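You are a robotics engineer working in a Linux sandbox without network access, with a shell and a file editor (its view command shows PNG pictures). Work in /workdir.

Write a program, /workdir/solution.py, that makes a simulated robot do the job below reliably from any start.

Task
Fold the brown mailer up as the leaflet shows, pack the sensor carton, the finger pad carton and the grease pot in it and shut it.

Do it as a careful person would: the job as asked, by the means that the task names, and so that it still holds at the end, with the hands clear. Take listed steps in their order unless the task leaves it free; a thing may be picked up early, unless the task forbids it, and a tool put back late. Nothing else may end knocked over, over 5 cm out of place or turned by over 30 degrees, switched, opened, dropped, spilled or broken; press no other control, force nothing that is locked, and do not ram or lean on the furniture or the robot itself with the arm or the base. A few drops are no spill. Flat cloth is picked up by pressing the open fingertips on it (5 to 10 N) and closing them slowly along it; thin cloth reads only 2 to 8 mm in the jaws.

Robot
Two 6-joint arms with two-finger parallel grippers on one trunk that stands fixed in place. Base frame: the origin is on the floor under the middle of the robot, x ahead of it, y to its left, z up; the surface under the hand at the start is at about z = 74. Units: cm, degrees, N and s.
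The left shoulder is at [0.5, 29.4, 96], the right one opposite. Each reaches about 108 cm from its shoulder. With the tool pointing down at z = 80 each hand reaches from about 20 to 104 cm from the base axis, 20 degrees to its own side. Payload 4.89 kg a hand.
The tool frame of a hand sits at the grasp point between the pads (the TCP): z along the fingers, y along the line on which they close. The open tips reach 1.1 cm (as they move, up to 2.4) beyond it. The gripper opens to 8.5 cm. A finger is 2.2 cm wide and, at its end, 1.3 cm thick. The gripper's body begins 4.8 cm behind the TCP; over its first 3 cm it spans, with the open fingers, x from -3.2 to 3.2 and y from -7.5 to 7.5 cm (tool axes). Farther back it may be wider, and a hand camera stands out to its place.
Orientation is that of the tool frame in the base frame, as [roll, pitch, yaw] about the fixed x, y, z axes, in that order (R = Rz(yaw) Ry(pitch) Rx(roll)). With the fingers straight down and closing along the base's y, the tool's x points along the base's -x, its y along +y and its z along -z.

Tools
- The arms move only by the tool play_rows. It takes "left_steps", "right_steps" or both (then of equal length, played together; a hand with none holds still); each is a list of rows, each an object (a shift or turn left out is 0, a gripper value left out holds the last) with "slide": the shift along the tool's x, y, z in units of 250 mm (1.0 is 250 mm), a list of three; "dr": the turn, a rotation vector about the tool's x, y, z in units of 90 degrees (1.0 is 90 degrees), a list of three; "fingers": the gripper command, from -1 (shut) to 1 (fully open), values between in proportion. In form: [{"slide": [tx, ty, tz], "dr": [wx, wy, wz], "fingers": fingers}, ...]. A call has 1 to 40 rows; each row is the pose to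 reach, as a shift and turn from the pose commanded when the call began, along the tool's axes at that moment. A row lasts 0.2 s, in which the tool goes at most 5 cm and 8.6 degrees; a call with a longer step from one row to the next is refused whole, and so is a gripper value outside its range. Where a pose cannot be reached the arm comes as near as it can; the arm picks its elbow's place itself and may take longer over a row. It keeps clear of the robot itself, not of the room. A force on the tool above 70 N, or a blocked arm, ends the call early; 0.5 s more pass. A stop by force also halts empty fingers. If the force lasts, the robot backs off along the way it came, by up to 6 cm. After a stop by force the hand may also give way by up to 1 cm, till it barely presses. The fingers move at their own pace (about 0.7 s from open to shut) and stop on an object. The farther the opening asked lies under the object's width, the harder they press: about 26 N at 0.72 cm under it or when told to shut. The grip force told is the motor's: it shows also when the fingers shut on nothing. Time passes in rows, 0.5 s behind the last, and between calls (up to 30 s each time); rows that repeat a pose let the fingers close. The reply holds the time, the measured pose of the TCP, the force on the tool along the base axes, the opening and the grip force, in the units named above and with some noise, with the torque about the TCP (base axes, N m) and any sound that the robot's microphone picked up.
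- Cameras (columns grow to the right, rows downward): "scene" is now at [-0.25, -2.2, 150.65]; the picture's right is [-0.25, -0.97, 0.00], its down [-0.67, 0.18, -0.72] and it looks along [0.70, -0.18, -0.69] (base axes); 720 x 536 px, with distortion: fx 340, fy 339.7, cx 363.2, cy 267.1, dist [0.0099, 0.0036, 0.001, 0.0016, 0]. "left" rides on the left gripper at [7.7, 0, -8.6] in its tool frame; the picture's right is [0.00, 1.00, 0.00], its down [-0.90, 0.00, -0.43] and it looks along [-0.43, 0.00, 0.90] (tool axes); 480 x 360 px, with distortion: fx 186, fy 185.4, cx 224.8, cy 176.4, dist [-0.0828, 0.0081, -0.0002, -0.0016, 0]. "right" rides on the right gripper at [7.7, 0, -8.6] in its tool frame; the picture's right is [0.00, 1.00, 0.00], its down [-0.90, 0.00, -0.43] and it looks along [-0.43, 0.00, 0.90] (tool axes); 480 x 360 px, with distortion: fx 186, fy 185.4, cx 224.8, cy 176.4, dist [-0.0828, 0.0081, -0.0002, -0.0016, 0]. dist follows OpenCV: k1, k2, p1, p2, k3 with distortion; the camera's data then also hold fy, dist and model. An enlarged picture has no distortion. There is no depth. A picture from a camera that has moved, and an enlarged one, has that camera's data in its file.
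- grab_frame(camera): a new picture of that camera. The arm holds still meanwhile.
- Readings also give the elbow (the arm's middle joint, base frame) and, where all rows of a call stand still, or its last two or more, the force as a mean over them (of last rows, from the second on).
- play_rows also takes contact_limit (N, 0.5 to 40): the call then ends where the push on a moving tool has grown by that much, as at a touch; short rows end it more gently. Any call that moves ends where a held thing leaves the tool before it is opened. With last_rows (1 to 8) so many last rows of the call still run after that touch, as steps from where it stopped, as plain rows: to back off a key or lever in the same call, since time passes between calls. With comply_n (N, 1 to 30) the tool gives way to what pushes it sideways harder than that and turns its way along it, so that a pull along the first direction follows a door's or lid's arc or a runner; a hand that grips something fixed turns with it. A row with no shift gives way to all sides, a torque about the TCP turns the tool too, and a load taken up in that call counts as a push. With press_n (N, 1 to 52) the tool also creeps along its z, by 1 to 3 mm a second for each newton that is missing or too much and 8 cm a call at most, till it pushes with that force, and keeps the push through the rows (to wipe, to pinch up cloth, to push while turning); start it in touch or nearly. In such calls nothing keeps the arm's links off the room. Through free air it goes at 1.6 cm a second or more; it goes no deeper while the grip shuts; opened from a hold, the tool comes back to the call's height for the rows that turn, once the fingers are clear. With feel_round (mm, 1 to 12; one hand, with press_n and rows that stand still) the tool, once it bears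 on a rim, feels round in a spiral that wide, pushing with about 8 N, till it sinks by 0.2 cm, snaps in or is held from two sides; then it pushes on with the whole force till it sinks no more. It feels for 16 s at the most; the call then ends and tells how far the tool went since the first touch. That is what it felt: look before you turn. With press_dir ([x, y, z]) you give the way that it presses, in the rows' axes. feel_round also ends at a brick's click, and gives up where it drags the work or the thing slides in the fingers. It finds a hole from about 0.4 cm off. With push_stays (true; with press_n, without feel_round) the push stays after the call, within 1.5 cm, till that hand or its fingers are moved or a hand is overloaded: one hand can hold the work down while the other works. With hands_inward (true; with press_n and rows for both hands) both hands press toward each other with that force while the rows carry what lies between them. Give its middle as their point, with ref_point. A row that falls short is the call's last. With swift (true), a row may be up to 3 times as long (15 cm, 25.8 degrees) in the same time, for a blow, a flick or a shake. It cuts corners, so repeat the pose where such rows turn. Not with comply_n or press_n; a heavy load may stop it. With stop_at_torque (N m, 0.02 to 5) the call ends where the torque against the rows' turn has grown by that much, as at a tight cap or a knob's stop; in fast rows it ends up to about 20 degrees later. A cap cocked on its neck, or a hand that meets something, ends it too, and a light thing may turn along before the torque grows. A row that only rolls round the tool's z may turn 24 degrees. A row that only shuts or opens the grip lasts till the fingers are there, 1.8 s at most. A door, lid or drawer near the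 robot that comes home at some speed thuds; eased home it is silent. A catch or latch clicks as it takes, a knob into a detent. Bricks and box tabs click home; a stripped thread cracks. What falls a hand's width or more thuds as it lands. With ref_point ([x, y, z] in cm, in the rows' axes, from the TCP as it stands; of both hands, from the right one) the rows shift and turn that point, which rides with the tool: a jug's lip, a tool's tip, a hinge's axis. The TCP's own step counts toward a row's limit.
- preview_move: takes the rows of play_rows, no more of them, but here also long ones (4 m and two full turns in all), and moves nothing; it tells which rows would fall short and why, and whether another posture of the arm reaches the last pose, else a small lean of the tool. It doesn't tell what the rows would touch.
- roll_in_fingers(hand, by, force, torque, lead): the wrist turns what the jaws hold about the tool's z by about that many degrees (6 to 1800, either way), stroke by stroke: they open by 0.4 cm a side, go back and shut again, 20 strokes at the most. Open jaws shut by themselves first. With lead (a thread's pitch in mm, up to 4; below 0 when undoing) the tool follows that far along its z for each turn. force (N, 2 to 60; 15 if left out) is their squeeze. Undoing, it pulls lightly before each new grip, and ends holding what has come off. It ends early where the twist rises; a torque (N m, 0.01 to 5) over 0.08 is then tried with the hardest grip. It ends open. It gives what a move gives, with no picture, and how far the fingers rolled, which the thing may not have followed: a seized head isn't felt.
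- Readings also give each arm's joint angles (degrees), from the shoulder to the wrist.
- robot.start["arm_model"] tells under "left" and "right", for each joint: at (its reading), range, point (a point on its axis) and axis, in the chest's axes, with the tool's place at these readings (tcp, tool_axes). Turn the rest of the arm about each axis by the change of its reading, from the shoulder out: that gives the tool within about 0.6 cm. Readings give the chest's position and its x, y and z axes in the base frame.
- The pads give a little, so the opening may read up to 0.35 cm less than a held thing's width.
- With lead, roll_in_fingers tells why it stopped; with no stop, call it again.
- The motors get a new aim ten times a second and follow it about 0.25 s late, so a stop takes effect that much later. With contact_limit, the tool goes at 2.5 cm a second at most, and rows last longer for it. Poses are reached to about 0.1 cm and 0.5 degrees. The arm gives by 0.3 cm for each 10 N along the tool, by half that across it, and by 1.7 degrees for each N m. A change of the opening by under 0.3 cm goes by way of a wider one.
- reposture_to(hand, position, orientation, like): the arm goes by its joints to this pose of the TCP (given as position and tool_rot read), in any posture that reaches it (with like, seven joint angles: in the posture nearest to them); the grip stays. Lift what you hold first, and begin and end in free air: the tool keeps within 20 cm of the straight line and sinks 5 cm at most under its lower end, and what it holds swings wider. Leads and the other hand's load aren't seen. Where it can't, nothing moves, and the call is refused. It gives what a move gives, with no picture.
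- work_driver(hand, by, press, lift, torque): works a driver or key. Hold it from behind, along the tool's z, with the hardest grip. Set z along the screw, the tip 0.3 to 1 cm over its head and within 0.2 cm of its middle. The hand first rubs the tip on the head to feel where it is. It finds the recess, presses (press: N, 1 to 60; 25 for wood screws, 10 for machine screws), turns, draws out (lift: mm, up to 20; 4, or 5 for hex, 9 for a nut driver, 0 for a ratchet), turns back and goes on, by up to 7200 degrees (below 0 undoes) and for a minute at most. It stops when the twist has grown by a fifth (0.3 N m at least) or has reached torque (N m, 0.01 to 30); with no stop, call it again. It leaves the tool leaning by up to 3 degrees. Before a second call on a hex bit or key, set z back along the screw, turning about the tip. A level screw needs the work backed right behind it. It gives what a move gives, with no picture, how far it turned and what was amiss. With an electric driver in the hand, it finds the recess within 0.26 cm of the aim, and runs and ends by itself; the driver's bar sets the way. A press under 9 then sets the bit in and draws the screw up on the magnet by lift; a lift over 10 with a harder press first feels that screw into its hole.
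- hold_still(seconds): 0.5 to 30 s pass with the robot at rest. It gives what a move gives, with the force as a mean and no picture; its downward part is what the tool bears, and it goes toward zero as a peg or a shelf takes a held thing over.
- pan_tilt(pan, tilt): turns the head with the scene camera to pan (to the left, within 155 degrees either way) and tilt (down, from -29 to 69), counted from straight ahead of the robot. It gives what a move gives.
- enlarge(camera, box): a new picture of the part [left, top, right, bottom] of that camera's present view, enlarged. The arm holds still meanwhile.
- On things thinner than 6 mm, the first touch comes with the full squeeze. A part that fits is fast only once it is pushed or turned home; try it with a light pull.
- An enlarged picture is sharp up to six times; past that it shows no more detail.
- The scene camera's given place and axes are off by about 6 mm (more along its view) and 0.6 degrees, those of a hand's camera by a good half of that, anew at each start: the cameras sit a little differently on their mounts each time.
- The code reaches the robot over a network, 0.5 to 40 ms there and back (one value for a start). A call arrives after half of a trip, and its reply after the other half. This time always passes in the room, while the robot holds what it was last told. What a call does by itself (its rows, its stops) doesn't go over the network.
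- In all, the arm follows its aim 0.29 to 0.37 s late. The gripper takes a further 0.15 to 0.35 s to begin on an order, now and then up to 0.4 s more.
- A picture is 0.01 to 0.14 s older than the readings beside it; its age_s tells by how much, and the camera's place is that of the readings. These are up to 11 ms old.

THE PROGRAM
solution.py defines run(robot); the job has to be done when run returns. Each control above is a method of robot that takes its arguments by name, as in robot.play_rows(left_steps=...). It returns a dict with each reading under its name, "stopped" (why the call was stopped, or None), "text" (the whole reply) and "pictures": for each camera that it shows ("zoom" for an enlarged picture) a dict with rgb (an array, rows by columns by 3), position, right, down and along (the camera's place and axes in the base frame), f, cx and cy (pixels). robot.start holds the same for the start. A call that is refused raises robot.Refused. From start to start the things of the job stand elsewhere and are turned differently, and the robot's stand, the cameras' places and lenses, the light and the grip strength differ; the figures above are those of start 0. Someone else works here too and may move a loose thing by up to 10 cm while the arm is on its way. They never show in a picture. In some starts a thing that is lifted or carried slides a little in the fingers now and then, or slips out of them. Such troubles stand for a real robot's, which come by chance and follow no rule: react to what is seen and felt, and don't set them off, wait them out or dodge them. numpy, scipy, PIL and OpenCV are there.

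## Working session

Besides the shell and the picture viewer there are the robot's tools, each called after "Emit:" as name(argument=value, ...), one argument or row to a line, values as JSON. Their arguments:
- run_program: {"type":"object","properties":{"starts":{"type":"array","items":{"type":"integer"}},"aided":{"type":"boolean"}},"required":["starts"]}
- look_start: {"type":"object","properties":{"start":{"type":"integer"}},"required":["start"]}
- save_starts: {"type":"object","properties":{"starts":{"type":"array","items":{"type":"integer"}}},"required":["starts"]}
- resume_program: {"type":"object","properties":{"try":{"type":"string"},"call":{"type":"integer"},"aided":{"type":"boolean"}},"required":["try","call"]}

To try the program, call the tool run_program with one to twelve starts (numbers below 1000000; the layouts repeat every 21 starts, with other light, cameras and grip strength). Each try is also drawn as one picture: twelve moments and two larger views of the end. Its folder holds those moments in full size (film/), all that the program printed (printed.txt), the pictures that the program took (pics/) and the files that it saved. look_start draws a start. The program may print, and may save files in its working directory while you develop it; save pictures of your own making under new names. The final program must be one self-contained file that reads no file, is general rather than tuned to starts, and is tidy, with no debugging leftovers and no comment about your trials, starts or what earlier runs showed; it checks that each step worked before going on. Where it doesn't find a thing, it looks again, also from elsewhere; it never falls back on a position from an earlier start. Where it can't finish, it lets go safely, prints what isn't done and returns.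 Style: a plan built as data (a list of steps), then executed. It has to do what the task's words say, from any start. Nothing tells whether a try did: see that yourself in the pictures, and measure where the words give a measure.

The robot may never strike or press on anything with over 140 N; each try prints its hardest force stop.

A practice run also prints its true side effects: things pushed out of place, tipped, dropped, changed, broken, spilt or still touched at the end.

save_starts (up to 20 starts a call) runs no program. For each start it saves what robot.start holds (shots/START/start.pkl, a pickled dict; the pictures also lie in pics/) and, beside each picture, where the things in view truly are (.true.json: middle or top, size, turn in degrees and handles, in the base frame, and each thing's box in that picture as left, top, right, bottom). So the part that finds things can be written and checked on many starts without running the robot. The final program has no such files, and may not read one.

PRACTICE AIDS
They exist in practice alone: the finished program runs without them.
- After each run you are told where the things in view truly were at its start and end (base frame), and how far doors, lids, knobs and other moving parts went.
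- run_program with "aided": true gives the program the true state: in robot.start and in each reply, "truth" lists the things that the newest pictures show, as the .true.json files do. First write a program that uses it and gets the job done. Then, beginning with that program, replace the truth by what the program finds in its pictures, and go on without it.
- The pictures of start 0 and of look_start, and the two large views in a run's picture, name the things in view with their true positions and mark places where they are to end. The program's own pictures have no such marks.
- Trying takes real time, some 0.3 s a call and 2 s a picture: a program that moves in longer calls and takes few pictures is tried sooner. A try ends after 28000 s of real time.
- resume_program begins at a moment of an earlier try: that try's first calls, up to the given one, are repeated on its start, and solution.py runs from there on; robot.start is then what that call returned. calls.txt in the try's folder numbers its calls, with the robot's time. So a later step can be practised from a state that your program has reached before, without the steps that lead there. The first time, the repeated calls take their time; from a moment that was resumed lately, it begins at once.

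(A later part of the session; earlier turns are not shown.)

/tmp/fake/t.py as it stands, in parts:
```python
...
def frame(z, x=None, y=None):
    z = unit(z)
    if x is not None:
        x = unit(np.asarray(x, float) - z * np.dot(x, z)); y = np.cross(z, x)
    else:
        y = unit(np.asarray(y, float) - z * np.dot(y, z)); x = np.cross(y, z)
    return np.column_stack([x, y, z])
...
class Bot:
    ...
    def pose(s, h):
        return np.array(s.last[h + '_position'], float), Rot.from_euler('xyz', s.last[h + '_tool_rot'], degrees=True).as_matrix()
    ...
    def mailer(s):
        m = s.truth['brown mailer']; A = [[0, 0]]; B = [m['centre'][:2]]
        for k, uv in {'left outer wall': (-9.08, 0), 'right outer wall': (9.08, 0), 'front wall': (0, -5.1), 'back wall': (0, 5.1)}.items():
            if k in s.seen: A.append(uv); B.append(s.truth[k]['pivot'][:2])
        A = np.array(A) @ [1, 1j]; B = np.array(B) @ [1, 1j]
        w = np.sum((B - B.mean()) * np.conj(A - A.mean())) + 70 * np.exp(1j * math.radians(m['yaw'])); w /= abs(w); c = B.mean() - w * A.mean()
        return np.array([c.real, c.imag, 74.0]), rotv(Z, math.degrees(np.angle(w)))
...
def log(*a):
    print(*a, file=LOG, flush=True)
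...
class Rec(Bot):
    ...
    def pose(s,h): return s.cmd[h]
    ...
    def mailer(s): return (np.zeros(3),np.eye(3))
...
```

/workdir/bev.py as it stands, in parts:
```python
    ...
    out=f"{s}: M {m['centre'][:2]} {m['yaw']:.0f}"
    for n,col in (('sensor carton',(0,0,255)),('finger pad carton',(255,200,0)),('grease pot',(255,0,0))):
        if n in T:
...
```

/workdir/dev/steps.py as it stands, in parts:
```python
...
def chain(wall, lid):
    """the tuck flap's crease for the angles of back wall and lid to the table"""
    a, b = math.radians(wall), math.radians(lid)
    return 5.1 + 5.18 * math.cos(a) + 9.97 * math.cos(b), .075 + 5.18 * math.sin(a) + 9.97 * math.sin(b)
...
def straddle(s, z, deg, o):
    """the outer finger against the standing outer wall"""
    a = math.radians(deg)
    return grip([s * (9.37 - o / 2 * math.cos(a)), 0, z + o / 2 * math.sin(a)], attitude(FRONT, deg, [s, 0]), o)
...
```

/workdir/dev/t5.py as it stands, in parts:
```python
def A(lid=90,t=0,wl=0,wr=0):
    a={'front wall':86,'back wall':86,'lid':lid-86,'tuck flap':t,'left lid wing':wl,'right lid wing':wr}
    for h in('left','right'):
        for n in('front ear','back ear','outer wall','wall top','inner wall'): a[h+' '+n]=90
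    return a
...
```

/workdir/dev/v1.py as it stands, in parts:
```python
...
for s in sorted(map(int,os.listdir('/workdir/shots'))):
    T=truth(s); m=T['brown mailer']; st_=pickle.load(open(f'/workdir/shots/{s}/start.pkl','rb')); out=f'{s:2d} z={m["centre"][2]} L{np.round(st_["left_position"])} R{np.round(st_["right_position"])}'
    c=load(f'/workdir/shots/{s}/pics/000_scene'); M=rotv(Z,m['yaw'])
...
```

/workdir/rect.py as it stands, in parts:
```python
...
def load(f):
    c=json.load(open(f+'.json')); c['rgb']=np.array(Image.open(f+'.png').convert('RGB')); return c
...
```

View /workdir/m0.png

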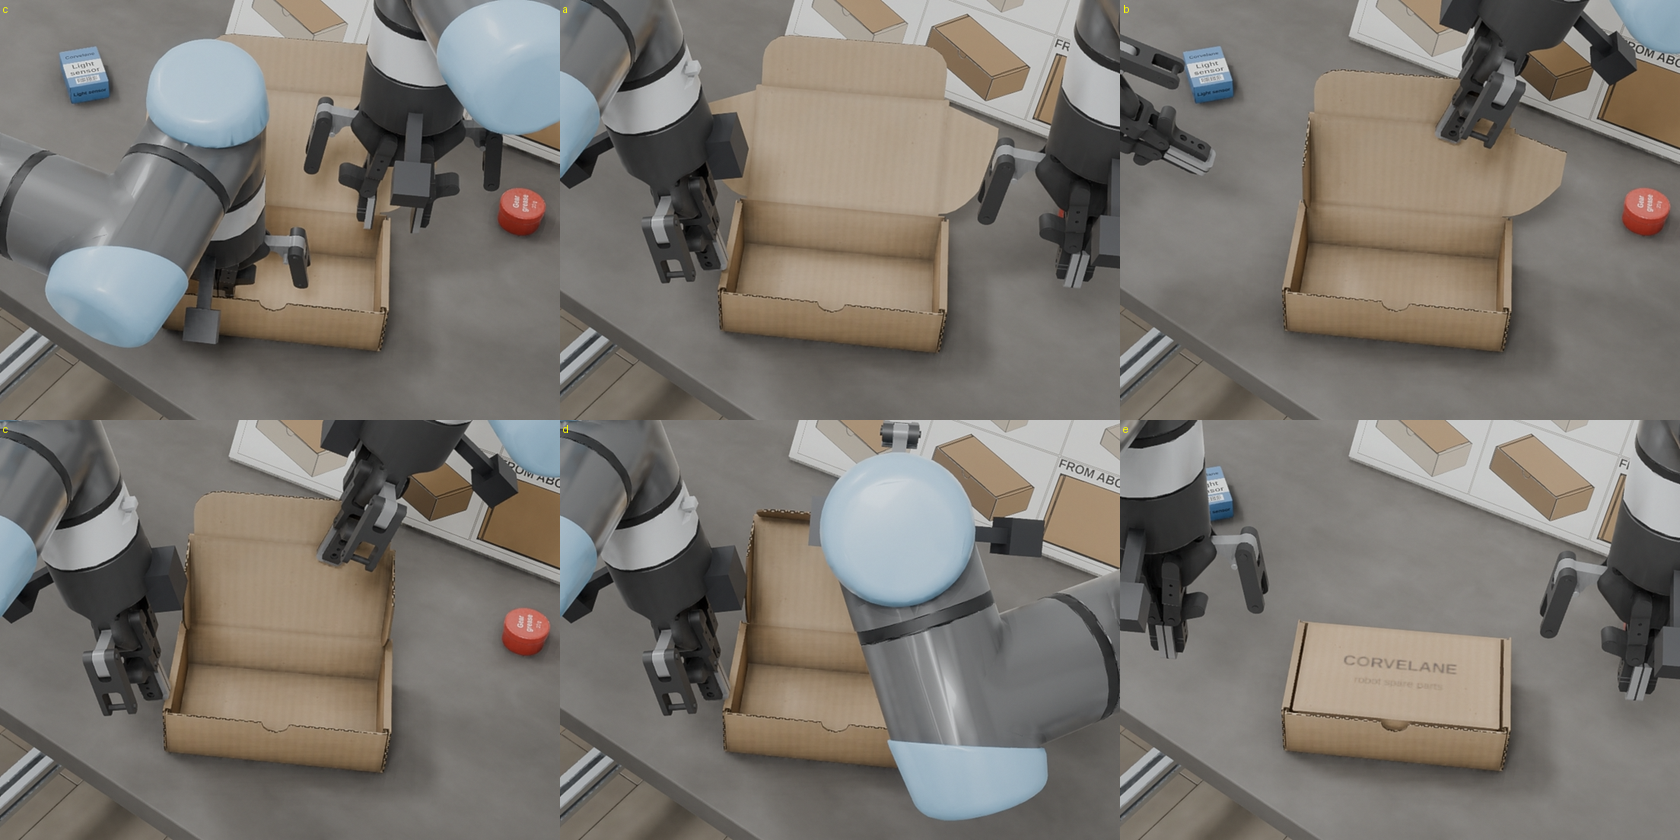

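```bash
mkdir -p /workdir/src && cd /workdir/src && cat > a_geom.py <<'EOF'
"""Folds the brown mailer, packs the two cartons and the grease pot in it and shuts it.

Lengths are in cm, angles in degrees and forces in N. The mailer's frame has its origin on the table under the middle
of the mailer's floor, u along the long walls and v toward the lid. A side is 1 (right) or -1 (left); it names a hand
and, once the mailer faces the robot, the end of the mailer that this hand works on.
"""
import itertools
import math
from collections import namedtuple

import cv2
import numpy as np
from scipy import ndimage
from scipy.spatial.transform import Rotation


class Trouble(Exception):
    """A move or a step did not do what it should."""


# ---------------------------------------------------------------------------------------------------------- geometry

UP = np.array([0., 0., 1.])
FRONT = (0, -1)
NAMES = {1: 'right', -1: 'left'}
TABLE_HEIGHT = 74.


def sin(deg):
    return np.sin(np.radians(deg))


def cos(deg):
    return np.cos(np.radians(deg))


def heading(vector):
    return math.degrees(math.atan2(vector[1], vector[0]))


def wrap(deg, period=360):
    return (deg + period / 2) % period - period / 2


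def unit(vector):
    return np.asarray(vector, float) / np.linalg.norm(vector)


def turn(axis, deg):
    """The rotation matrix about an axis."""
    return cv2.Rodrigues(unit(axis) * math.radians(deg))[0]


def rotation_between(a, b):
    """The rotation vector, along the axes a, that turns them into the axes b."""
    return Rotation.from_matrix(a.T @ b).as_rotvec(degrees=True)


class Frame(namedtuple('Frame', 'x y z yaw')):
    """An upright frame, given in the robot's base frame."""

    @property
    def origin(self):
        return np.array(self[:3])

    @property
    def axes(self):
        return turn(UP, self.yaw)

    def point(self, local):
        return self.origin + np.asarray(local) @ self.axes.T

    def local(self, point):
        return (np.asarray(point) - self.origin) @ self.axes

    def place(self, pose):
        return Pose(self.point(pose.p), self.axes @ pose.R, pose.opening)


def tip_length(opening):
    """How far the finger ends reach beyond the grasp point."""
    return math.sqrt(5.715 ** 2 - (opening / 2 - .6) ** 2) - 3.283


class Pose(namedtuple('Pose', 'p R opening')):
    """A hand's grasp point, its tool axes and the opening of its fingers."""

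    @property
    def tip(self):
        return self.p + self.R[:, 2] * tip_length(self.opening)

    def shifted(self, shift):
        return self._replace(p=self.p + shift)

    def raised(self, height):
        return self.shifted(UP * max(0., height - self.tip[2]))

    def backed(self, distance):
        return self.shifted(-self.R[:, 2] * distance)

    def toward(self, other, part):
        rotation = Rotation.from_rotvec(rotation_between(self.R, other.R) * part, degrees=True).as_matrix()
        return Pose(self.p + (other.p - self.p) * part, self.R @ rotation, other.opening)


def attitude(camera, lean=0., toward=None):
    """Tool axes with the fingers down and the camera on a given side; the wrist then leans toward a direction."""
    x = unit([*camera[:2], 0])
    upright = np.column_stack([x, np.cross(x, UP), -UP])
    return turn(np.cross(UP, x if toward is None else [*toward[:2], 0]), lean) @ upright


def tip_at(point, R, opening=0., offset=(0, 0)):
    """The pose whose finger ends, or a spot beside their middle, are at a point."""
    return Pose(np.asarray(point, float) - R @ [*offset, tip_length(opening)], R, opening)


# ------------------------------------------------------------------------------------------------- the things' shapes

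CARD = .15
Panel = namedtuple('Panel', 'parent crease axis outline')


def cut_blank():
    """The mailer's panels, each with a point and the axis of its crease and its outline on the flat blank."""
    def whole(half):
        return half + [(-u, v) for u, v in half[::-1]]

    ear = [(8.85, 5.3), (13.15, 5.3), (13.55, 5.75), (13.55, 8.5), (11.05, 10.), (8.85, 10.15)]
    wing = [(8.27, 10.6), (9.5, 11.), (10.5, 11.85), (11.9, 13.6), (12.7, 15.), (12.7, 18.45), (8.27, 20.)]
    panels = {
        'floor': Panel(None, None, None, whole([(9.08, -5.1), (9.08, 5.1)])),
        'front wall': Panel('floor', (0, -5.1), (-1, 0), whole([(8.85, -5.1), (8.85, -10.3), (1.1, -10.3), (.6, -9.4)])),
        'back wall': Panel('floor', (0, 5.1), (1, 0), whole([(8.85, 5.1), (8.85, 10.28)])),
        'lid': Panel('back wall', (0, 10.28), (1, 0), whole([(8.27, 10.28), (8.27, 20.25)])),
        'tuck flap': Panel('lid', (0, 20.25), (1, 0),
                           whole([(7.9, 20.25), (7.9, 22.9), (7.6, 24.), (6.8, 24.8), (5.7, 25.1)])),
    }
    for side, end in NAMES.items():
        for name, parent, outline in (
                ('front ear', 'front wall', [(u, -v) for u, v in ear]),
                ('back ear', 'back wall', ear),
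                ('lid wing', 'lid', wing),
                ('outer wall', 'floor', [(9.08, -5.22), (14.28, -5.22), (14.28, 5.22), (9.08, 5.22)]),
                ('wall top', f'{end} outer wall', [(14.28, -4.95), (14.76, -4.95), (14.76, 4.95), (14.28, 4.95)]),
                ('inner wall', f'{end} wall top', [(14.76, -4.95), (19.85, -4.63), (19.85, 4.63), (14.76, 4.95)])):
            mirrored = [(side * u, v) for u, v in outline]
            panels[f'{end} {name}'] = Panel(parent, mirrored[0], (0, -side), mirrored)
    return panels


def dotted(corners, spacing=.5):
    """Points all round a polygon."""
    corners = np.asarray(corners, float)
    return np.vstack([np.linspace(a, b, 1 + int(np.linalg.norm(b - a) / spacing), endpoint=False)
                      for a, b in zip(corners, np.roll(corners, -1, 0))])


PANELS = cut_blank()
OUTLINES = {name: dotted([(u, v, CARD / 2) for u, v in panel.outline]) for name, panel in PANELS.items()}
BLANK = np.vstack(list(OUTLINES.values()))[::4]


def mailer_faces(folds):
    """The outlines of the mailer's panels in its own frame, for the angles of its creases."""
    placed = {'floor': (np.eye(3), np.zeros(3))}
    for name, panel in PANELS.items():
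        if panel.parent:
            R, shift = placed[panel.parent]
            crease, fold = np.array([*panel.crease, CARD / 2]), turn([*panel.axis, 0], folds.get(name, 0.))
            placed[name] = (R @ fold, R @ (crease - fold @ crease) + shift)
    return [OUTLINES[name] @ R.T + shift for name, (R, shift) in placed.items()]


class Item(namedtuple('Item', 'name colour width length height round')):
    """A thing to pack; its frame lies under its middle, with the first axis across its width."""

    def faces(self):
        if self.round:
            plan = [(cos(a), sin(a)) for a in range(0, 360, 20)]
        else:
            plan = [(1, 1), (-1, 1), (-1, -1), (1, -1)]
        foot = np.array([(x * self.width / 2, y * self.length / 2, 0.) for x, y in plan])
        top = foot + UP * self.height
        walls = zip(foot, np.roll(foot, 1, 0), np.roll(top, 1, 0), top)
        return [dotted(face, .3) for face in (top, *walls)]


SENSOR = Item('sensor carton', 'blue', 4., 6., 2.2, False)
FINGER_PADS = Item('finger pad carton', 'yellow', 3.6, 5.4, 2., False)
POT = Item('grease pot', 'red', 4., 4., 2.4, True)
ITEMS = (SENSOR, FINGER_PADS, POT)


# ------------------------------------------------------------------------------------------------- the robot's shape

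Posture = namedtuple('Posture', 'spare roll links')


def arm_base(side):
    return np.array([6., -42. * side, 96.])


def posture(side, pose):
    """An arm at a pose: its reach to spare, its wrist's roll, and its links as (one end, other end, radius)."""
    base, along = arm_base(side), pose.R[:, 2]
    wrist = pose.p - 24.2 * along
    out = wrist - base
    pan = heading(out) - side * math.degrees(math.asin(min(1., 13.4 / math.hypot(*out[:2]))))
    ahead, left = np.array([cos(pan), sin(pan), 0.]), np.array([-sin(pan), cos(pan), 0.])
    outward, last = -side * left, unit(np.cross(along, left))
    bend = wrist - 10 * last
    forearm = bend + 12.7 * outward
    x, z = (forearm - base) @ ahead, forearm[2] - base[2]
    span = math.hypot(x, z)
    lift = math.atan2(z, x) + math.acos(np.clip((42.5 ** 2 + span ** 2 - 39.2 ** 2) / (85 * span), -1, 1))
    elbow = base + 42.5 * (ahead * math.cos(lift) + UP * math.sin(lift)) - .7 * outward
    roll = math.degrees(math.atan2(np.cross(last, pose.R[:, 0]) @ along, -last @ pose.R[:, 0]))
    links = [(base - 13.8 * outward, elbow - 13.1 * outward, 5.8), (elbow - 13.1 * outward, elbow, 5.8),
             (elbow, forearm, 4.4), (forearm + 2 * outward, bend, 4.4), (bend - 2.5 * last, wrist, 4.4),
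             (wrist - 2.5 * along, pose.p - 11 * along, 4.3)]
    return Posture(81.7 - span, roll, links)


def hand_balls(pose):
    """Balls (x, y, z, radius) that fill a gripper and its camera."""
    tip, half = tip_length(pose.opening), pose.opening / 2
    balls = [(0, 0, -8.5, 3.9), (0, 0, -5.5, 2.2), (7.7, 0, -9.3, 2.4), (5, 0, -11, 1.6), (-4.2, 0, -7.8, 2),
             (-4.2, 0, -10, 2)]
    for s in (1, -1):
        balls += [(7.7, s, -9.3, 2.2), (0, s * (half + .5), tip - 1, 1.2), (0, s * (half + .6), tip - 2.8, 1.3),
                  (0, s * (half + 1.6), tip - 5, 1.7), (0, s * 5.9, -3, 1.7), (0, s * 5.9, -5.3, 1.7),
                  (0, s * 5.6, -7.3, 1.7), (0, s * (half / 2 + 1), -4, 2)]
    balls = np.array(balls, float)
    return np.column_stack([pose.p + balls[:, :3] @ pose.R.T, balls[:, 3]])


def arm_balls(side, pose):
    """Balls that fill a whole arm."""
    chains = [np.linspace([*a, radius], [*b, radius], 2 + int(np.linalg.norm(b - a) / 3.5))
              for a, b, radius in posture(side, pose).links]
    return np.vstack([*chains, hand_balls(pose)])


def gap(balls, others):
    distances = np.linalg.norm(balls[:, None, :3] - others[None, :, :3], axis=2)
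    return (distances - balls[:, None, 3] - others[None, :, 3]).min()


def reachable(side, poses, spare=1.):
    """Whether an arm can pass through the poses without its wrist meeting a stop."""
    postures = [posture(side, pose) for pose in poses]
    rolls = np.array([each.roll for each in postures])
    return (min(each.spare for each in postures) >= spare and abs(rolls).max() <= 175 - 3 * min(spare, 2)
            and (abs(np.diff(rolls)) < 120).all())

EOF
cat > c_eyes.py <<'EOF'

# ------------------------------------------------------------------------------------------------------------ seeing

CELL = .5
GRID = np.stack(np.meshgrid(np.arange(10, 135, CELL), np.arange(-110, 110, CELL), indexing='ij'), -1)


def on_grid(values, points):
    """Reads a map of the table's plane at points."""
    index = (np.asarray(points)[..., :2] - GRID[0, 0]) / CELL
    return ndimage.map_coordinates(values, np.moveaxis(index, -1, 0), order=1, mode='nearest')


def sample(image, pixels):
    pixels = np.clip(pixels, -9, 9999).astype(np.float32)
    return cv2.remap(image, pixels[..., 0], pixels[..., 1], cv2.INTER_LINEAR, borderMode=cv2.BORDER_CONSTANT)


def painted(shape, polygons):
    mask = np.zeros(shape[:2], np.uint8)
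    for polygon in polygons:
        cv2.fillPoly(mask, [np.round(np.clip(polygon, -9999, 9999) * 8).astype(np.int32)], 1, shift=3)
    return mask.astype(np.float32)


class View:
    """A picture with its camera's place. The mount is that camera's error: a shift and a turn along its own axes."""

    def __init__(self, camera, picture, mount, balls):
        self.camera, self.mount, self.lens = camera, mount, picture
        self.position = np.array(picture['position'], float)
        self.axes = np.column_stack([picture['right'], picture['down'], picture['along']])
        self.logs = np.log(cv2.GaussianBlur(np.asarray(picture['rgb'], np.float32), (0, 0), .8) + 10)
        self.tone = self.logs @ np.float32([1, .3, -1])
        self.clear = np.pad(np.ones(np.subtract(self.tone.shape, 4), np.float32), 2)
        centres = (balls[:, :3] - self.position) @ self.axes
        for centre, radius in zip(centres, balls[:, 3] * 1.2):
            if centre[2] > radius * 1.2:
                across = unit(np.cross(centre, (0, 1, 0)))
                rim = [centre + radius * (across * cos(a) + np.cross(unit(centre), across) * sin(a))
                       for a in range(0, 360, 30)]
                self.clear *= 1 - painted(self.clear.shape, [self.pixels(np.array(rim))])

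    def pixels(self, rays):
        x, y = (np.clip(rays[..., i] / np.maximum(rays[..., 2], .1), -1.9, 1.9) for i in (0, 1))
        lens = self.lens
        if lens.get('dist') is not None:
            k1, k2, p1, p2, k3 = lens['dist']
            r2 = x * x + y * y
            gain = 1 + r2 * (k1 + r2 * (k2 + r2 * k3))
            x, y = (x * gain + 2 * p1 * x * y + p2 * (r2 + 2 * x * x), y * gain + p1 * (r2 + 2 * y * y) + 2 * p2 * x * y)
        return np.stack([lens['cx'] + lens['f'] * x, lens['cy'] + lens.get('fy', lens['f']) * y], -1)

    def project(self, points, mount=None):
        mount = self.mount if mount is None else mount
        return self.pixels(((points - self.position) @ self.axes - mount[:3]) @ cv2.Rodrigues(np.radians(mount[3:]))[0])

    def scale(self, points):
        """Pixels to a cm at the points."""
        return self.lens['f'] / np.maximum((points - self.position) @ self.axes[:, 2], 1.)

    def plane(self, height):
        """The pixels of the grid's points on a level plane."""
        return self.project(np.dstack([GRID, np.full(GRID.shape[:2], height)]))

    def silhouette(self, faces):
        """Those of the faces' outline points that lie on the visible silhouette, and their outward normals."""
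        outlines = [self.project(face) for face in faces]
        mask, pixels = painted(self.tone.shape, outlines), np.vstack(outlines)
        ahead = np.vstack([np.roll(outline, -1, 0) - outline for outline in outlines])
        behind = np.vstack([outline - np.roll(outline, 1, 0) for outline in outlines])
        lengths = np.linalg.norm(ahead, axis=1) + 1e-6
        normals = ahead[:, ::-1] * (1, -1) / lengths[:, None]
        straight = (ahead * behind).sum(1) > .9 * lengths * np.linalg.norm(behind, axis=1)
        steps = np.maximum(.12 * self.scale(np.vstack(faces)), 1.3)[:, None, None] * np.array([-3, -1, 1, 3])[:, None]
        probes = pixels[:, None] + normals[:, None] * steps
        inward = sample(mask, probes) @ [1, 1, -1, -1]
        keep = straight & (abs(inward) > 1.6) & (sample(self.clear, probes).min(1) > .5)
        return np.flatnonzero(keep), (normals * np.sign(inward)[:, None])[keep]

    def edges(self, image, points, normals, reach):
        """The pixels where an image falls off along the normals within reach of the points, and how steeply."""
        if not len(points):
            return np.zeros((0, 2)), np.zeros(0)
        pixels, step = self.project(points), np.maximum(self.scale(points) * max(.05, reach / 25), .5)
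        offsets = np.arange(-31, 32) * step[:, None]
        probes = pixels[:, None] + normals[:, None] * offsets[..., None]
        falls = -ndimage.gaussian_filter1d(sample(image, probes), 2., order=1, axis=1) * 5
        falls *= ndimage.minimum_filter1d(sample(self.clear, probes), 7, axis=1) > .99
        nearness = np.exp(-.5 * (offsets / (self.scale(points) * reach)[:, None]) ** 2)
        peaks = (falls >= np.roll(falls, 1, 1)) & (falls >= np.roll(falls, -1, 1))
        rows, best = np.arange(len(points)), np.argmax((np.tanh(falls / .25) * nearness * peaks)[:, 1:-1], 1) + 1
        before, peak, after = (falls[rows, best + k] for k in (-1, 0, 1))
        fine = np.clip((after - before) / (2 * (2 * peak - before - after) + 1e-6), -.5, .5)
        return pixels + normals * (offsets[rows, best] + fine * step)[:, None], np.maximum(peak, 0)


def fit_outline(views, images, model, guess, spread, reaches=(1.5, 1., .6, .4, .3, .3)):
    """Fits a model's values, each known to within a spread, so that its silhouette lies on the images' edges.

    The model turns values into faces and the cameras' mounts. Gives the values and the part of the silhouette found.
    """
    guess, spread = np.append(guess, .05), np.append(spread, .05)
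    values, support = guess.copy(), 0.
    for reach in reaches:
        faces, mounts = model(values[:-1])
        points, matches = np.vstack(faces), []
        for view, image in zip(views, images):
            view.mount = mounts.get(view.camera, view.mount)
            index, normals = view.silhouette(faces)
            matches.append((view, index, normals, *view.edges(image, points[index], normals, reach)))

        def misses(trial):
            outlines, trial_mounts = model(trial[:-1])
            dots = np.vstack(outlines)
            return np.concatenate([((found - seen.project(dots[which], trial_mounts.get(seen.camera))) * out).sum(1)
                                   / seen.scale(dots[which]) - trial[-1] for seen, which, out, found, _ in matches])

        strength = np.clip(np.concatenate([match[-1] for match in matches]) / .06 - .3, 0, 1)
        if len(strength) < 12:
            return guess[:-1], 0.
        miss = misses(values)
        slopes = np.column_stack([(misses(values + nudge) - miss) * 100 for nudge in np.diag(spread / 100)])
        change = np.zeros(len(values))
        for _ in range(6):
            weights = strength / (1 + ((miss + slopes @ change) / (reach * .6)) ** 2) ** 2 / (reach * .6) ** 2
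            normal = slopes.T @ (slopes * weights[:, None]) + np.eye(len(values))
            change = -np.linalg.solve(normal, slopes.T @ (weights * miss) + (values - guess) / spread)
        values += change * spread
        support = np.mean(strength * (abs(miss + slopes @ change) < .25))
    return values[:-1], support


def search_mailer(views, folds, height, near=None):
    """Searches the table's plane for the mailer's silhouette, everywhere or round a frame."""
    def slope(image):
        smooth = cv2.GaussianBlur(image, (0, 0), 1.)
        return np.array([cv2.Sobel(smooth, cv2.CV_32F, *order) / 8 for order in ((1, 0), (0, 1))])

    field = 0
    for view in views:
        pixels = view.plane(height)
        slopes = slope(sample(view.tone, pixels)) * cv2.erode(sample(view.clear, pixels), np.ones((5, 5)))
        field = field + slopes / (np.hypot(*slopes) + .03)
    centre = Frame(0, 0, height, 0) if near is None else near
    eye = views[0].position - centre.origin
    allowed = True if near is None else np.linalg.norm(GRID - near[:2], axis=2) < 14
    faces, best = mailer_faces(folds), (-np.inf, None)
    for yaw in centre.yaw + (np.arange(0, 360, 4) if near is None else np.arange(-44, 45, 4)):
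        turned = [face @ turn(UP, yaw).T for face in faces]
        shadows = [eye + (face - eye) * (eye[2] / (eye[2] - face[:, 2:])) for face in turned]
        kernels = slope(painted((161, 161), [shadow[:, 1::-1] / CELL + 80 for shadow in shadows]))
        scores = sum(cv2.filter2D(part, -1, kernel) for part, kernel in zip(field, kernels)) * allowed
        if scores.max() > best[0]:
            best = (scores.max(), Frame(*GRID[np.unravel_index(scores.argmax(), scores.shape)], height, yaw))
    return best[1]


def fit_mailer(views, frame, folds, loose=(), **options):
    """Refines the mailer's frame and the angles of its loose creases; also gives the part of its silhouette found."""
    def unpack(values):
        return Frame(*values[:2], frame.z, values[2]), {**folds, **dict(zip(loose, values[3:]))}

    def model(values):
        trial, angles = unpack(values)
        return [trial.point(face) for face in mailer_faces(angles)], {}

    guess = [frame.x, frame.y, frame.yaw, *(folds.get(name, 0.) for name in loose)]
    values, support = fit_outline(views, [view.tone for view in views], model, guess, [2, 2, 5] + [8] * len(loose),
                                  **options)
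    return *unpack(values), support

EOF
cat > /workdir/src/t_common.py <<'EOF'
import pickle,glob,json,os,sys,time
from PIL import Image
def truth(s):
    T={}
    for f in glob.glob(f'/workdir/shots/{s}/pics/*.true.json'):
        for t in json.load(open(f))['things']: T[t['name']]=t
    return T
def read_pose(r,s):
    n=NAMES[s]; return Pose(np.array(r[n+'_position']),Rotation.from_euler('xyz',r[n+'_tool_rot'],degrees=True).as_matrix(),r[n+'_opening'])
def start_views(s):
    r=pickle.load(open(f'/workdir/shots/{s}/start.pkl','rb'))
    balls=np.vstack([arm_balls(k,read_pose(r,k)) for k in NAMES])
    return [View(c,r['pictures'][c],np.zeros(6),balls) for c in ('scene','left','right')]
STARTS=sorted(map(int,os.listdir('/workdir/shots')))
def save(ims,cols,name='/workdir/v.png'):
    h=max(i.shape[0] for i in ims); w=max(i.shape[1] for i in ims); o=np.zeros((h*((len(ims)+cols-1)//cols),w*cols,3),np.uint8)
    for k,i in enumerate(ims): o[k//cols*h:k//cols*h+i.shape[0],k%cols*w:k%cols*w+i.shape[1]]=i
    Image.fromarray(o).save(name)
def overlay(v,faces,col=(0,255,0),im=None):
    if im is None: im=(v.lens['rgb']*(.6+.4*v.clear[...,None])).astype(np.uint8)
    i,n=v.silhouette(faces)
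    for p in v.project(np.vstack(faces)[i]): cv2.circle(im,tuple(np.round(p).astype(int).tolist()),1,col,-1)
    return im
EOF
cat > /workdir/ot <<'EOF'
#!/bin/bash
mkdir -p /tmp/fake; cd /tmp/fake; f=$1; shift; cat /workdir/src/[a-f]_*.py /workdir/src/t_common.py /workdir/src/$f > t_$$.py; python3 t_$$.py "$@"; rm t_$$.py
EOF
chmod +x /workdir/ot
cat > /workdir/src/t1.py <<'EOF'
ims=[]
for s in STARTS:
    t0=time.time(); V=start_views(s); m=truth(s)['brown mailer']; t1=time.time()
    F=search_mailer(V,{},74.); t2=time.time()
    e=lambda F:f"{F.x-m['centre'][0]:5.2f} {F.y-m['centre'][1]:5.2f} {wrap(F.yaw-m['yaw']):4.1f}"
    out=f'{s:2d} {e(F)}'
    for v in V:
        G,_,sup=fit_mailer([v],F,{}); out+=f' |{e(G)} {sup:.2f}'
        if s in (2,17,11): ims.append(overlay(v,[G.point(f) for f in mailer_faces({})]))
    print(out)
print(t1-t0,t2-t1,time.time()-t2); save(ims,3)
EOF
cd /workdir; ./ot t1.py
```

```text
 0  0.10  0.40  2.0 |-0.99  1.27  0.2 0.76 | 0.07 -0.33 -0.1 0.98 |-0.05 -0.39 -0.9 0.58
 1  0.40 -0.30  0.0 | 1.95  0.25 -0.1 0.95 |-0.22 -0.64  0.0 0.99 | 0.11 -0.37 -0.4 1.00
 2 -0.20  0.00  0.0 | 0.13 -0.11 -0.4 1.00 | 0.21 -0.43 -0.1 1.00 |-0.49 -0.36 -0.5 1.00
 3  0.00  0.00  1.0 |-0.21 -0.47  0.1 0.96 |-0.21 -0.29  0.0 1.00 |-0.00  0.15  0.3 0.99
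 4  0.40  0.00  2.0 | 1.93 -0.35  1.1 0.96 |-0.32 -0.81  0.6 1.00 |-0.22 -0.24  0.7 0.92
 5  0.00  0.50  3.0 |-0.54  0.97  1.3 1.00 | 0.28  0.38  0.8 0.99 | 0.07 -0.01  0.6 1.00
 6  0.00  0.30  0.0 |-0.47  0.66 -0.0 1.00 |-0.03 -0.29 -0.3 0.94 |-0.01  0.74  0.1 0.97
 7  0.20 -0.40  1.0 |-0.45 -0.44  0.5 0.94 |-0.08 -0.53 -0.0 0.87 | 0.13 -0.02  0.5 0.97
 8  0.00 -0.40 -2.0 |-0.62 -0.80 -0.4 0.83 | 0.07 -0.28 -0.1 1.00 |-0.33 -0.17 -0.4 0.95
 9  0.20 -0.10 -1.0 | 0.93  0.20 -0.2 1.00 | 0.00  0.00  0.2 0.98 | 0.01 -0.45 -0.0 0.99
10 -0.70  0.00  2.0 |-0.75  0.21 -0.4 1.00 |-0.35  0.22 -0.1 0.99 |-0.40 -0.55  0.5 1.00
11 -0.10 -0.30  1.0 |-1.07 -0.93 -1.1 0.94 |-0.06 -0.39 -0.5 1.00 | 0.11  0.22 -0.4 0.99
12  0.40  0.10  2.0 | 1.90  1.25 -1.0 0.89 |-0.64 -0.36 -0.5 1.00 |-0.33  0.43 -0.2 0.99
13  0.80  0.00  2.0 | 1.05 -0.16  0.3 1.00 | 0.52 -0.47  0.2 1.00 |-0.23  0.03 -0.1 0.94
14 -0.10 -0.20 -1.0 | 0.19  0.16 -0.2 0.83 |-0.23 -0.08 -0.2 0.97 |-0.37 -0.41 -0.2 0.99
15  0.10  0.20  2.0 | 0.26  0.36  0.3 0.98 |-0.04 -0.37  0.1 0.98 |-0.43 -0.73  0.7 0.84
16  0.50  0.40  2.0 | 0.58  0.59  1.0 0.97 | 0.01 -0.68  0.2 0.99 |-0.33 -0.22  0.1 1.00
17  0.40  0.50  1.0 | 0.77  0.43  0.2 0.96 | 0.07  0.10 -0.0 0.96 |-0.74 -0.27 -0.4 1.00
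18  0.40  1.00  2.0 | 1.00  1.39  0.3 0.90 |-0.00  0.85  0.3 0.84 | 0.27 -0.60  0.1 0.60
19  0.30 -0.10 -2.0 | 1.02 -0.09 -0.3 0.98 |-0.01  0.07 -0.5 0.96 | 0.39  0.16 -0.8 0.91
20 -0.10 -0.70 -1.0 |-0.94 -1.32 -0.7 1.00 | 0.41 -0.53  0.0 0.89 |-0.24  0.42 -0.5 0.96
21  0.60 -0.10  2.0 | 0.03 -0.23  0.3 1.00 | 0.69 -0.43 -0.0 0.99 |-0.04 -0.19 -0.3 0.77
23 -0.20  0.00  0.0 |-0.69 -0.38 -0.4 1.00 | 0.29 -0.19 -0.5 1.00 |-0.26  0.22 -0.1 1.00
25  0.40  0.50  2.0 | 0.46  1.18  1.5 0.99 |-0.43 -0.10  0.7 0.97 | 0.12  0.18  0.9 1.00
27  0.00  0.30  0.0 | 0.08  0.97  0.8 0.99 |-0.16 -0.09 -0.0 0.96 | 0.58 -0.01 -0.4 0.98
28  0.20 -0.40  1.0 | 1.05 -0.68  0.9 0.91 |-0.30 -0.31  0.0 0.85 |-0.25 -0.72  0.4 0.89
29  0.00 -0.40 -2.0 | 0.72 -1.76 -0.8 0.93 |-0.48  0.15 -0.2 1.00 |-0.82 -0.35  0.0 1.00
32 -0.10  0.20  1.0 | 0.60  0.57 -0.9 1.00 |-0.40 -0.19 -0.6 0.97 | 0.06 -0.68 -0.5 0.99
33  0.40  0.60 -2.0 | 0.60  1.24 -0.3 0.98 |-0.24 -0.00 -0.6 1.00 | 0.14 -0.00 -0.9 0.99
35 -0.10 -0.20 -1.0 | 1.17 -0.03 -0.1 0.81 |-0.41 -0.27  0.1 0.95 |-0.27 -0.29  0.3 0.93
38 -0.10  0.10  1.0 | 0.00  1.82  0.1 0.95 |-0.12 -0.01 -0.1 1.00 |-0.17 -0.68 -0.3 0.97
44 -0.70  0.50  0.0 |-1.40  0.67 -1.1 0.96 |-0.54  0.49 -0.5 0.96 |-0.10 -0.52 -0.7 1.00
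53 -0.10 -0.80  1.0 | 0.55 -1.17 -0.7 0.84 |-0.24 -0.44 -0.7 1.00 |-0.12 -0.95 -0.7 1.00
54 -0.10  0.60 -2.0 |-0.21  0.48 -0.1 1.00 |-0.77  0.29 -0.9 0.89 |-0.37  0.44 -0.4 0.99
56 -0.10 -0.20 -1.0 |-0.99 -0.42 -0.0 0.87 | 0.33  0.18 -0.4 0.92 |-0.09 -0.56  0.2 0.98
59 -0.10  0.10  1.0 |-0.13  0.25  0.1 0.92 |-0.37  0.06 -0.2 1.00 | 0.01  0.19  0.0 1.00
60  0.40  0.50  2.0 | 1.01  0.57  0.1 1.00 |-0.29  0.12 -0.1 0.97 |-0.04  0.09  0.3 1.00
61  0.30  0.40 -2.0 | 0.38  0.57  0.1 0.96 |-0.19 -0.10 -0.5 0.97 | 0.14  0.50 -0.8 1.00
62 -0.10 -0.20 -1.0 | 0.22 -0.02  0.1 1.00 |-0.79 -0.78 -0.7 0.98 |-0.41  0.43 -0.4 1.00
65 -0.20  0.00  0.0 |-2.10 -1.49 -1.8 0.75 |-0.41  0.48 -0.7 0.85 | 0.48 -0.37 -0.4 0.97
74  0.40 -0.30  1.0 | 2.09 -0.82 -0.4 0.96 |-0.30 -0.73 -0.8 1.00 | 0.43 -0.37 -0.7 1.00
0.25556135177612305 3.511690616607666 0.2682616710662842
```

```bash
cd /workdir/src && python3 - <<'EOF'
s=open('c_eyes.py').read()
s=s.replace("lens['cy'] + lens.get('fy', lens['f']) * y], -1)","lens['cy'] + lens.get('fy', lens['f']) * y], -1) - .5")
s+='''
def footprint(frame, folds):
    """The map of the table's plane under the mailer."""
    return painted(GRID.shape, [((frame.point(face)[:, :2] - GRID[0, 0]) / CELL)[:, ::-1]
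                                for face in mailer_faces(folds)]) > 0


def distance_to(cells):
    return ndimage.distance_transform_edt(~cells) * CELL


def against_table(view, bare, height):
    """A view's red, blue and brightness, as logarithms relative to the cells of the map where the table is bare."""
    pixels = view.plane(height)
    seen = bare & (sample(view.clear, pixels) > .99)
    logs = view.logs - np.median(sample(view.logs, pixels)[seen] if seen.sum() > 100 else view.logs.reshape(-1, 3), 0)
    return logs[..., 0] - logs[..., 1], logs[..., 2] - logs[..., 1], logs[..., 1]


def map_table(views, frame):
    """Maps the table top round the flat blank: where it is bare, and where the blank lies."""
    blank = footprint(frame, {})
    beside = abs(distance_to(blank) - 4) < 2
    votes = 0
    for view in views:
        red, blue, light = against_table(view, beside, frame.z)
        colour = cv2.GaussianBlur(red, (0, 0), 1.) - cv2.GaussianBlur(blue, (0, 0), 1.)
        plain = (abs(colour) < .09) & (light > -.55) & (light < .25)
        pixels = view.plane(frame.z)
        votes = votes + sample(np.where(plain, 1, -1).astype(np.float32) * view.clear, pixels)
    top = ndimage.binary_opening((votes > .1) | (distance_to(blank) < 1.5), np.ones((5, 5)))
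    labels = ndimage.label(top)[0]
    return labels == labels[blank].max(), blank


def item_images(view, item, bare, height):
    """How much each pixel has an item's colour, and how much it has that colour or its white label's."""
    red, blue, light = against_table(view, bare, height)
    strength = {'red': red - .2 + np.minimum(blue + .25, 0), 'blue': (blue - red) * .8,
                'yellow': (-blue - 1.6 * abs(red)) * 1.6}[item.colour]
    colour = np.clip(strength / .3 - .3, 0, 1)
    white = np.clip(light / .3 - .7, 0, 1) * np.clip(2 - abs(red - blue) / .08, 0, 1)
    return colour * view.clear, np.maximum(colour, white) * view.clear


def find_item(view, item, bare, height, region):
    """Looks for an item in a region of the map. Gives how well it fits, from 0 to 1, and its frame, best first."""
    colour, body = item_images(view, item, bare, height)
    blobs = cv2.GaussianBlur(sample(colour, view.plane(height + item.height / 2)), (0, 0), 1.8 / CELL)
    peaks = (blobs == ndimage.maximum_filter(blobs, 9)) & (blobs > .06) & region
    faces, found = item.faces(), []

    def match(frame):
        """The part of the silhouette that shows the item, less the part of a rim round it that does too."""
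        hull = cv2.convexHull(view.project(frame.point(corners)).astype(np.float32))[:, 0]
        spokes = hull.mean(0) + (dotted(hull, np.ptp(hull, axis=0).max() / 12) - hull.mean(0)) * SPOKES[:, None, None]
        shows, weights = sample(body, spokes), sample(view.clear, spokes)
        return shows[:4].sum() / (weights[:4].sum() * .7 + weights[:4].size * .3) - shows[4:].mean()

    def model(values):
        return [Frame(*values[:2], height, values[2]).point(face) for face in faces], {}

    corners = np.vstack(faces)[::3]
    for x, y in GRID[peaks][np.argsort(-blobs[peaks])[:5]]:
        best = Frame(x, y, height, 0.)
        for step in (1., .5):
            trials = [Frame(best.x + dx, best.y + dy, height, 0.) for dx in (-step, 0, step) for dy in (-step, 0, step)]
            best = max((trial._replace(yaw=yaw) for trial in trials for yaw in range(0, 1 if item.round else 180, 15)),
                       key=match)
        values, _ = fit_outline([view], [body], model, [best.x, best.y, best.yaw], [1, 1, 20], (.8, .6, .4, .3))
        best = max(Frame(*values[:2], height, values[2]), best, key=match)
        found.append((match(best), best))
    return sorted(found, reverse=True)

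'''
s=s.replace("CELL = .5\n","CELL = .5\nSPOKES = np.array([.35, .6, .78, .9, 1.15, 1.3])\n")
open('c_eyes.py','w').write(s)
EOF
cat > t2.py <<'EOF'
ims=[]
for s in STARTS[:24]:
    V=start_views(s); T=truth(s); m=T['brown mailer']; F=Frame(*m['centre'][:2],74.,m['yaw'])
    top,blank=map_table(V,F); bare=top&~blank
    v=V[0]; im=sample(v.lens['rgb'],v.plane(74.)).copy(); im[top&~ndimage.binary_erosion(top)]=(255,0,0)
    y0=220 if F.y>20 else 60; ims.append(im[::-1,y0:y0+240][:,::-1])
    out=f'{s:2d}'; t0=time.time()
    for it in ITEMS:
        out+=' |'+it.name[0]
        for v in V:
            f=find_item(v,it,bare,74.,distance_to(top)<4); t=T.get(it.name)
            if not f: out+=' -'; continue
            q,G=f[0]; d=math.hypot(G.x-t['centre'][0],G.y-t['centre'][1]) if t else -1
            out+=f" {q:.2f}"+(f"/{0 if it.round else wrap(G.yaw-t['yaw'],180):.0f}" if d<3 else 'X')+(f'({f[1][0]:.2f})' if len(f)>1 and f[1][0]>.3 else '')
    print(out)
print(time.time()-t0); save(ims,8)
EOF
cd ..; ./ot t2.py
```

```text
 0 |s 0.57X(0.53) 0.52/10 - |f 0.69/4 - - |g 0.49/0 0.57/0 0.64/0
 1 |s 0.53/2(0.50) - 0.52X |f 0.59/-4 - - |g 0.53/0 - 0.50/0
 2 |s 0.67X 0.54/2 0.40X |f - 0.26X - |g 0.49/0 0.59/0 0.57/0
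 3 |s 0.61/2(0.52) 0.59/1 0.47/-30(0.45) |f 0.62/-1 0.58/-0 0.30X |g 0.58/0 0.66/0 0.62/0
 4 |s 0.58X(0.54) 0.34/-8 0.70X(0.55) |f 0.69/-3 - - |g 0.65/0 - 0.48/0
 5 |s 0.69/1(0.53) 0.64/1 0.51/0(0.46) |f 0.63/5 - - |g 0.64/0 0.66/0 0.26/0
 6 |s 0.59/0(0.51) 0.51/0 0.46/61(0.46) |f 0.63/6 - - |g 0.54/0 - 0.51/0
 7 |s 0.54X(0.31) - 0.55/8(0.44) |f 0.71/-4 - - |g 0.65/0 - 0.29/0
 8 |s 0.51X(0.48) - 0.47X |f 0.59X 0.61/7 0.52/67 |g 0.79/0 0.68/0 0.53/0
 9 |s 0.63/-1(0.54) 0.54/4 0.48/-71(0.47) |f 0.61/1 0.52/-4 0.50/3 |g 0.58/0 0.15/0 0.63/0
10 |s 0.53X(0.49) 0.31/-24 0.47X(0.31) |f 0.63/10 0.58/1 0.44/-13 |g 0.52/0 0.55/0 0.50/0
11 |s 0.53X 0.57/-13(0.51) - |f - 0.51/1 - |g 0.54/0 - 0.73/0
12 |s 0.64/-2(0.39) 0.67/1 0.22X |f 0.29/7 - 0.62/-63 |g 0.69/0 0.65/0 0.65/0
13 |s 0.50X(0.48) 0.52/1 0.55X(0.38) |f 0.67/-5 0.32X 0.29X |g 0.50/0 0.70/0 0.48/0
14 |s 0.65/1(0.38) 0.58/1(0.52) 0.69/1 |f - 0.32X - |g 0.58/0 0.54/0 0.57/0
15 |s 0.53X(0.38) - 0.54X(0.54) |f 0.69/2 - - |g 0.59/0 0.71/0 0.64/0
16 |s 0.68/1(0.46) - 0.28X |f 0.58/-1 0.44/1 0.34X |g 0.51/0 0.22/0 0.21/0
17 |s 0.52X 0.51/1(0.33) - |f - 0.55/0 - |g 0.41/0 0.54/0 0.62/0
18 |s 0.65X(0.46) 0.29X 0.41X(0.32) |f 0.53/6 - - |g 0.45/0 - 0.34/0
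19 |s 0.65/1(0.54) 0.65/0(0.58) 0.37/2 |f - 0.23X - |g 0.63/0 0.65/0 0.69/0
20 |s 0.55X - 0.46X |f 0.75/-0 - - |g 0.65/0 0.69/0 0.54/0
21 |s 0.63X 0.58/10 0.62X |f 0.55/64 - - |g 0.67/0 0.63/0 0.67/0
23 |s 0.19X 0.57X(0.56) - |f 0.18/51 0.56/1 - |g 0.55/0 - 0.69/0
25 |s 0.50X(0.50) - 0.66X(0.43) |f 0.64/-6 - - |g 0.59/0 - 0.38/0
1.4204881191253662
```

View /workdir/v.png

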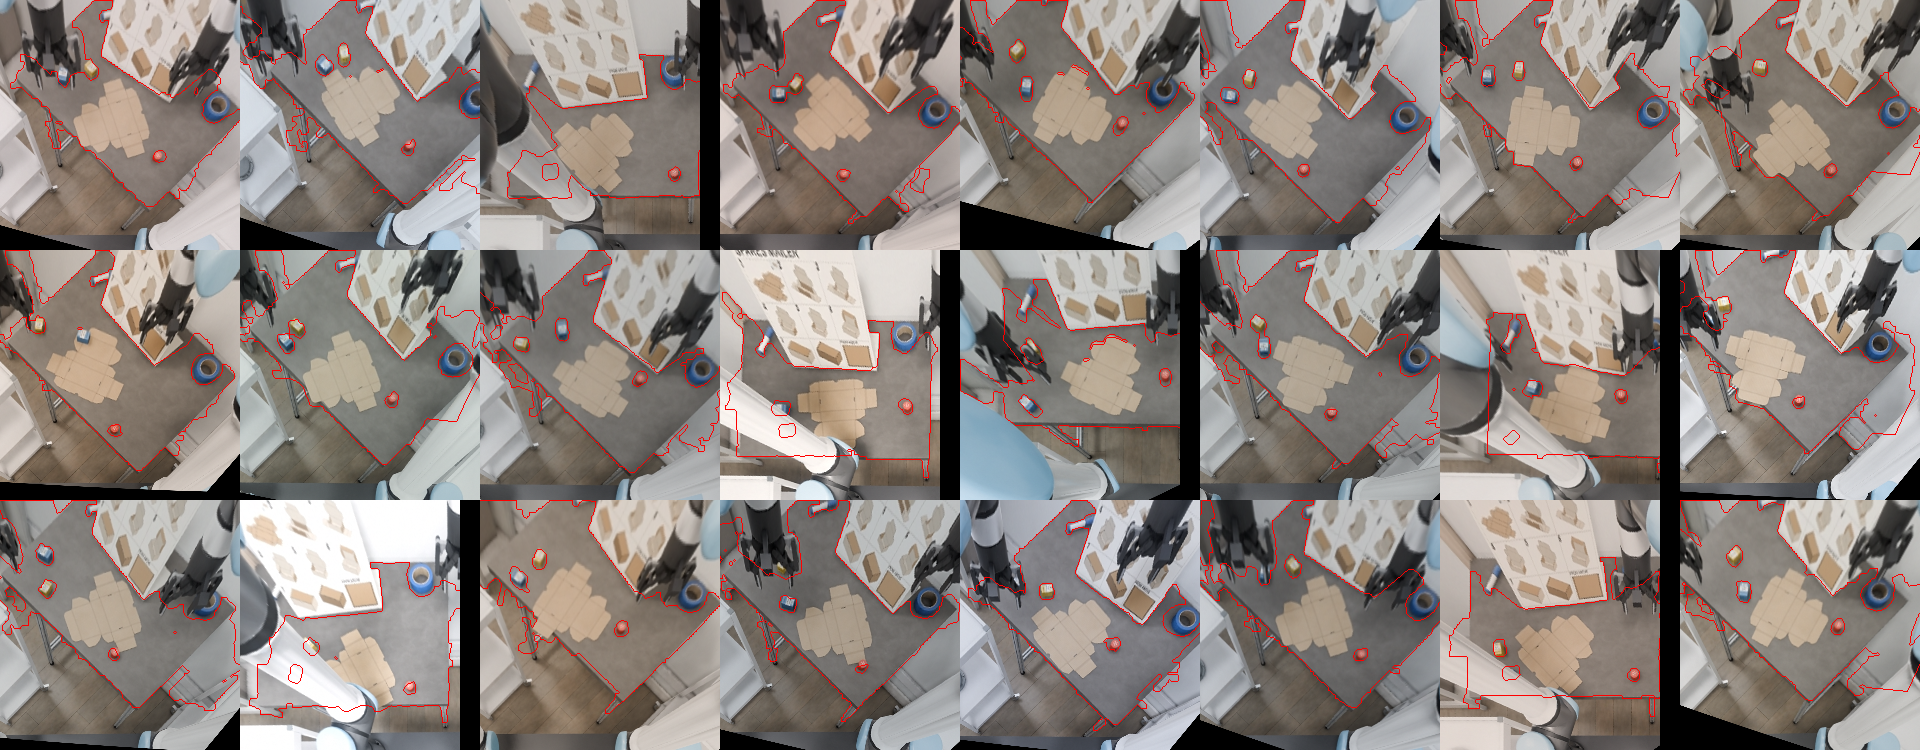

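```bash
cd /workdir && cat > src/t3.py <<'EOF'
ims=[]
for s,k in ((14,1),(17,1),(11,1),(12,1),(9,1),(3,0),(8,0),(13,0),(17,0),(20,0),(5,0),(18,0)):
    V=start_views(s); T=truth(s); v=V[k]
    for it in ITEMS:
        p=np.array(T[it.name]['centre']); q=v.project(p); r=int(v.scale(p)*6)
        ims.append(cv2.resize(cv2.getRectSubPix(v.lens['rgb'],(2*r,2*r),tuple(map(float,q))),(150,150),interpolation=cv2.INTER_CUBIC))
save(ims,9)
EOF
./ot t3.py
```

```text
(no output)
```

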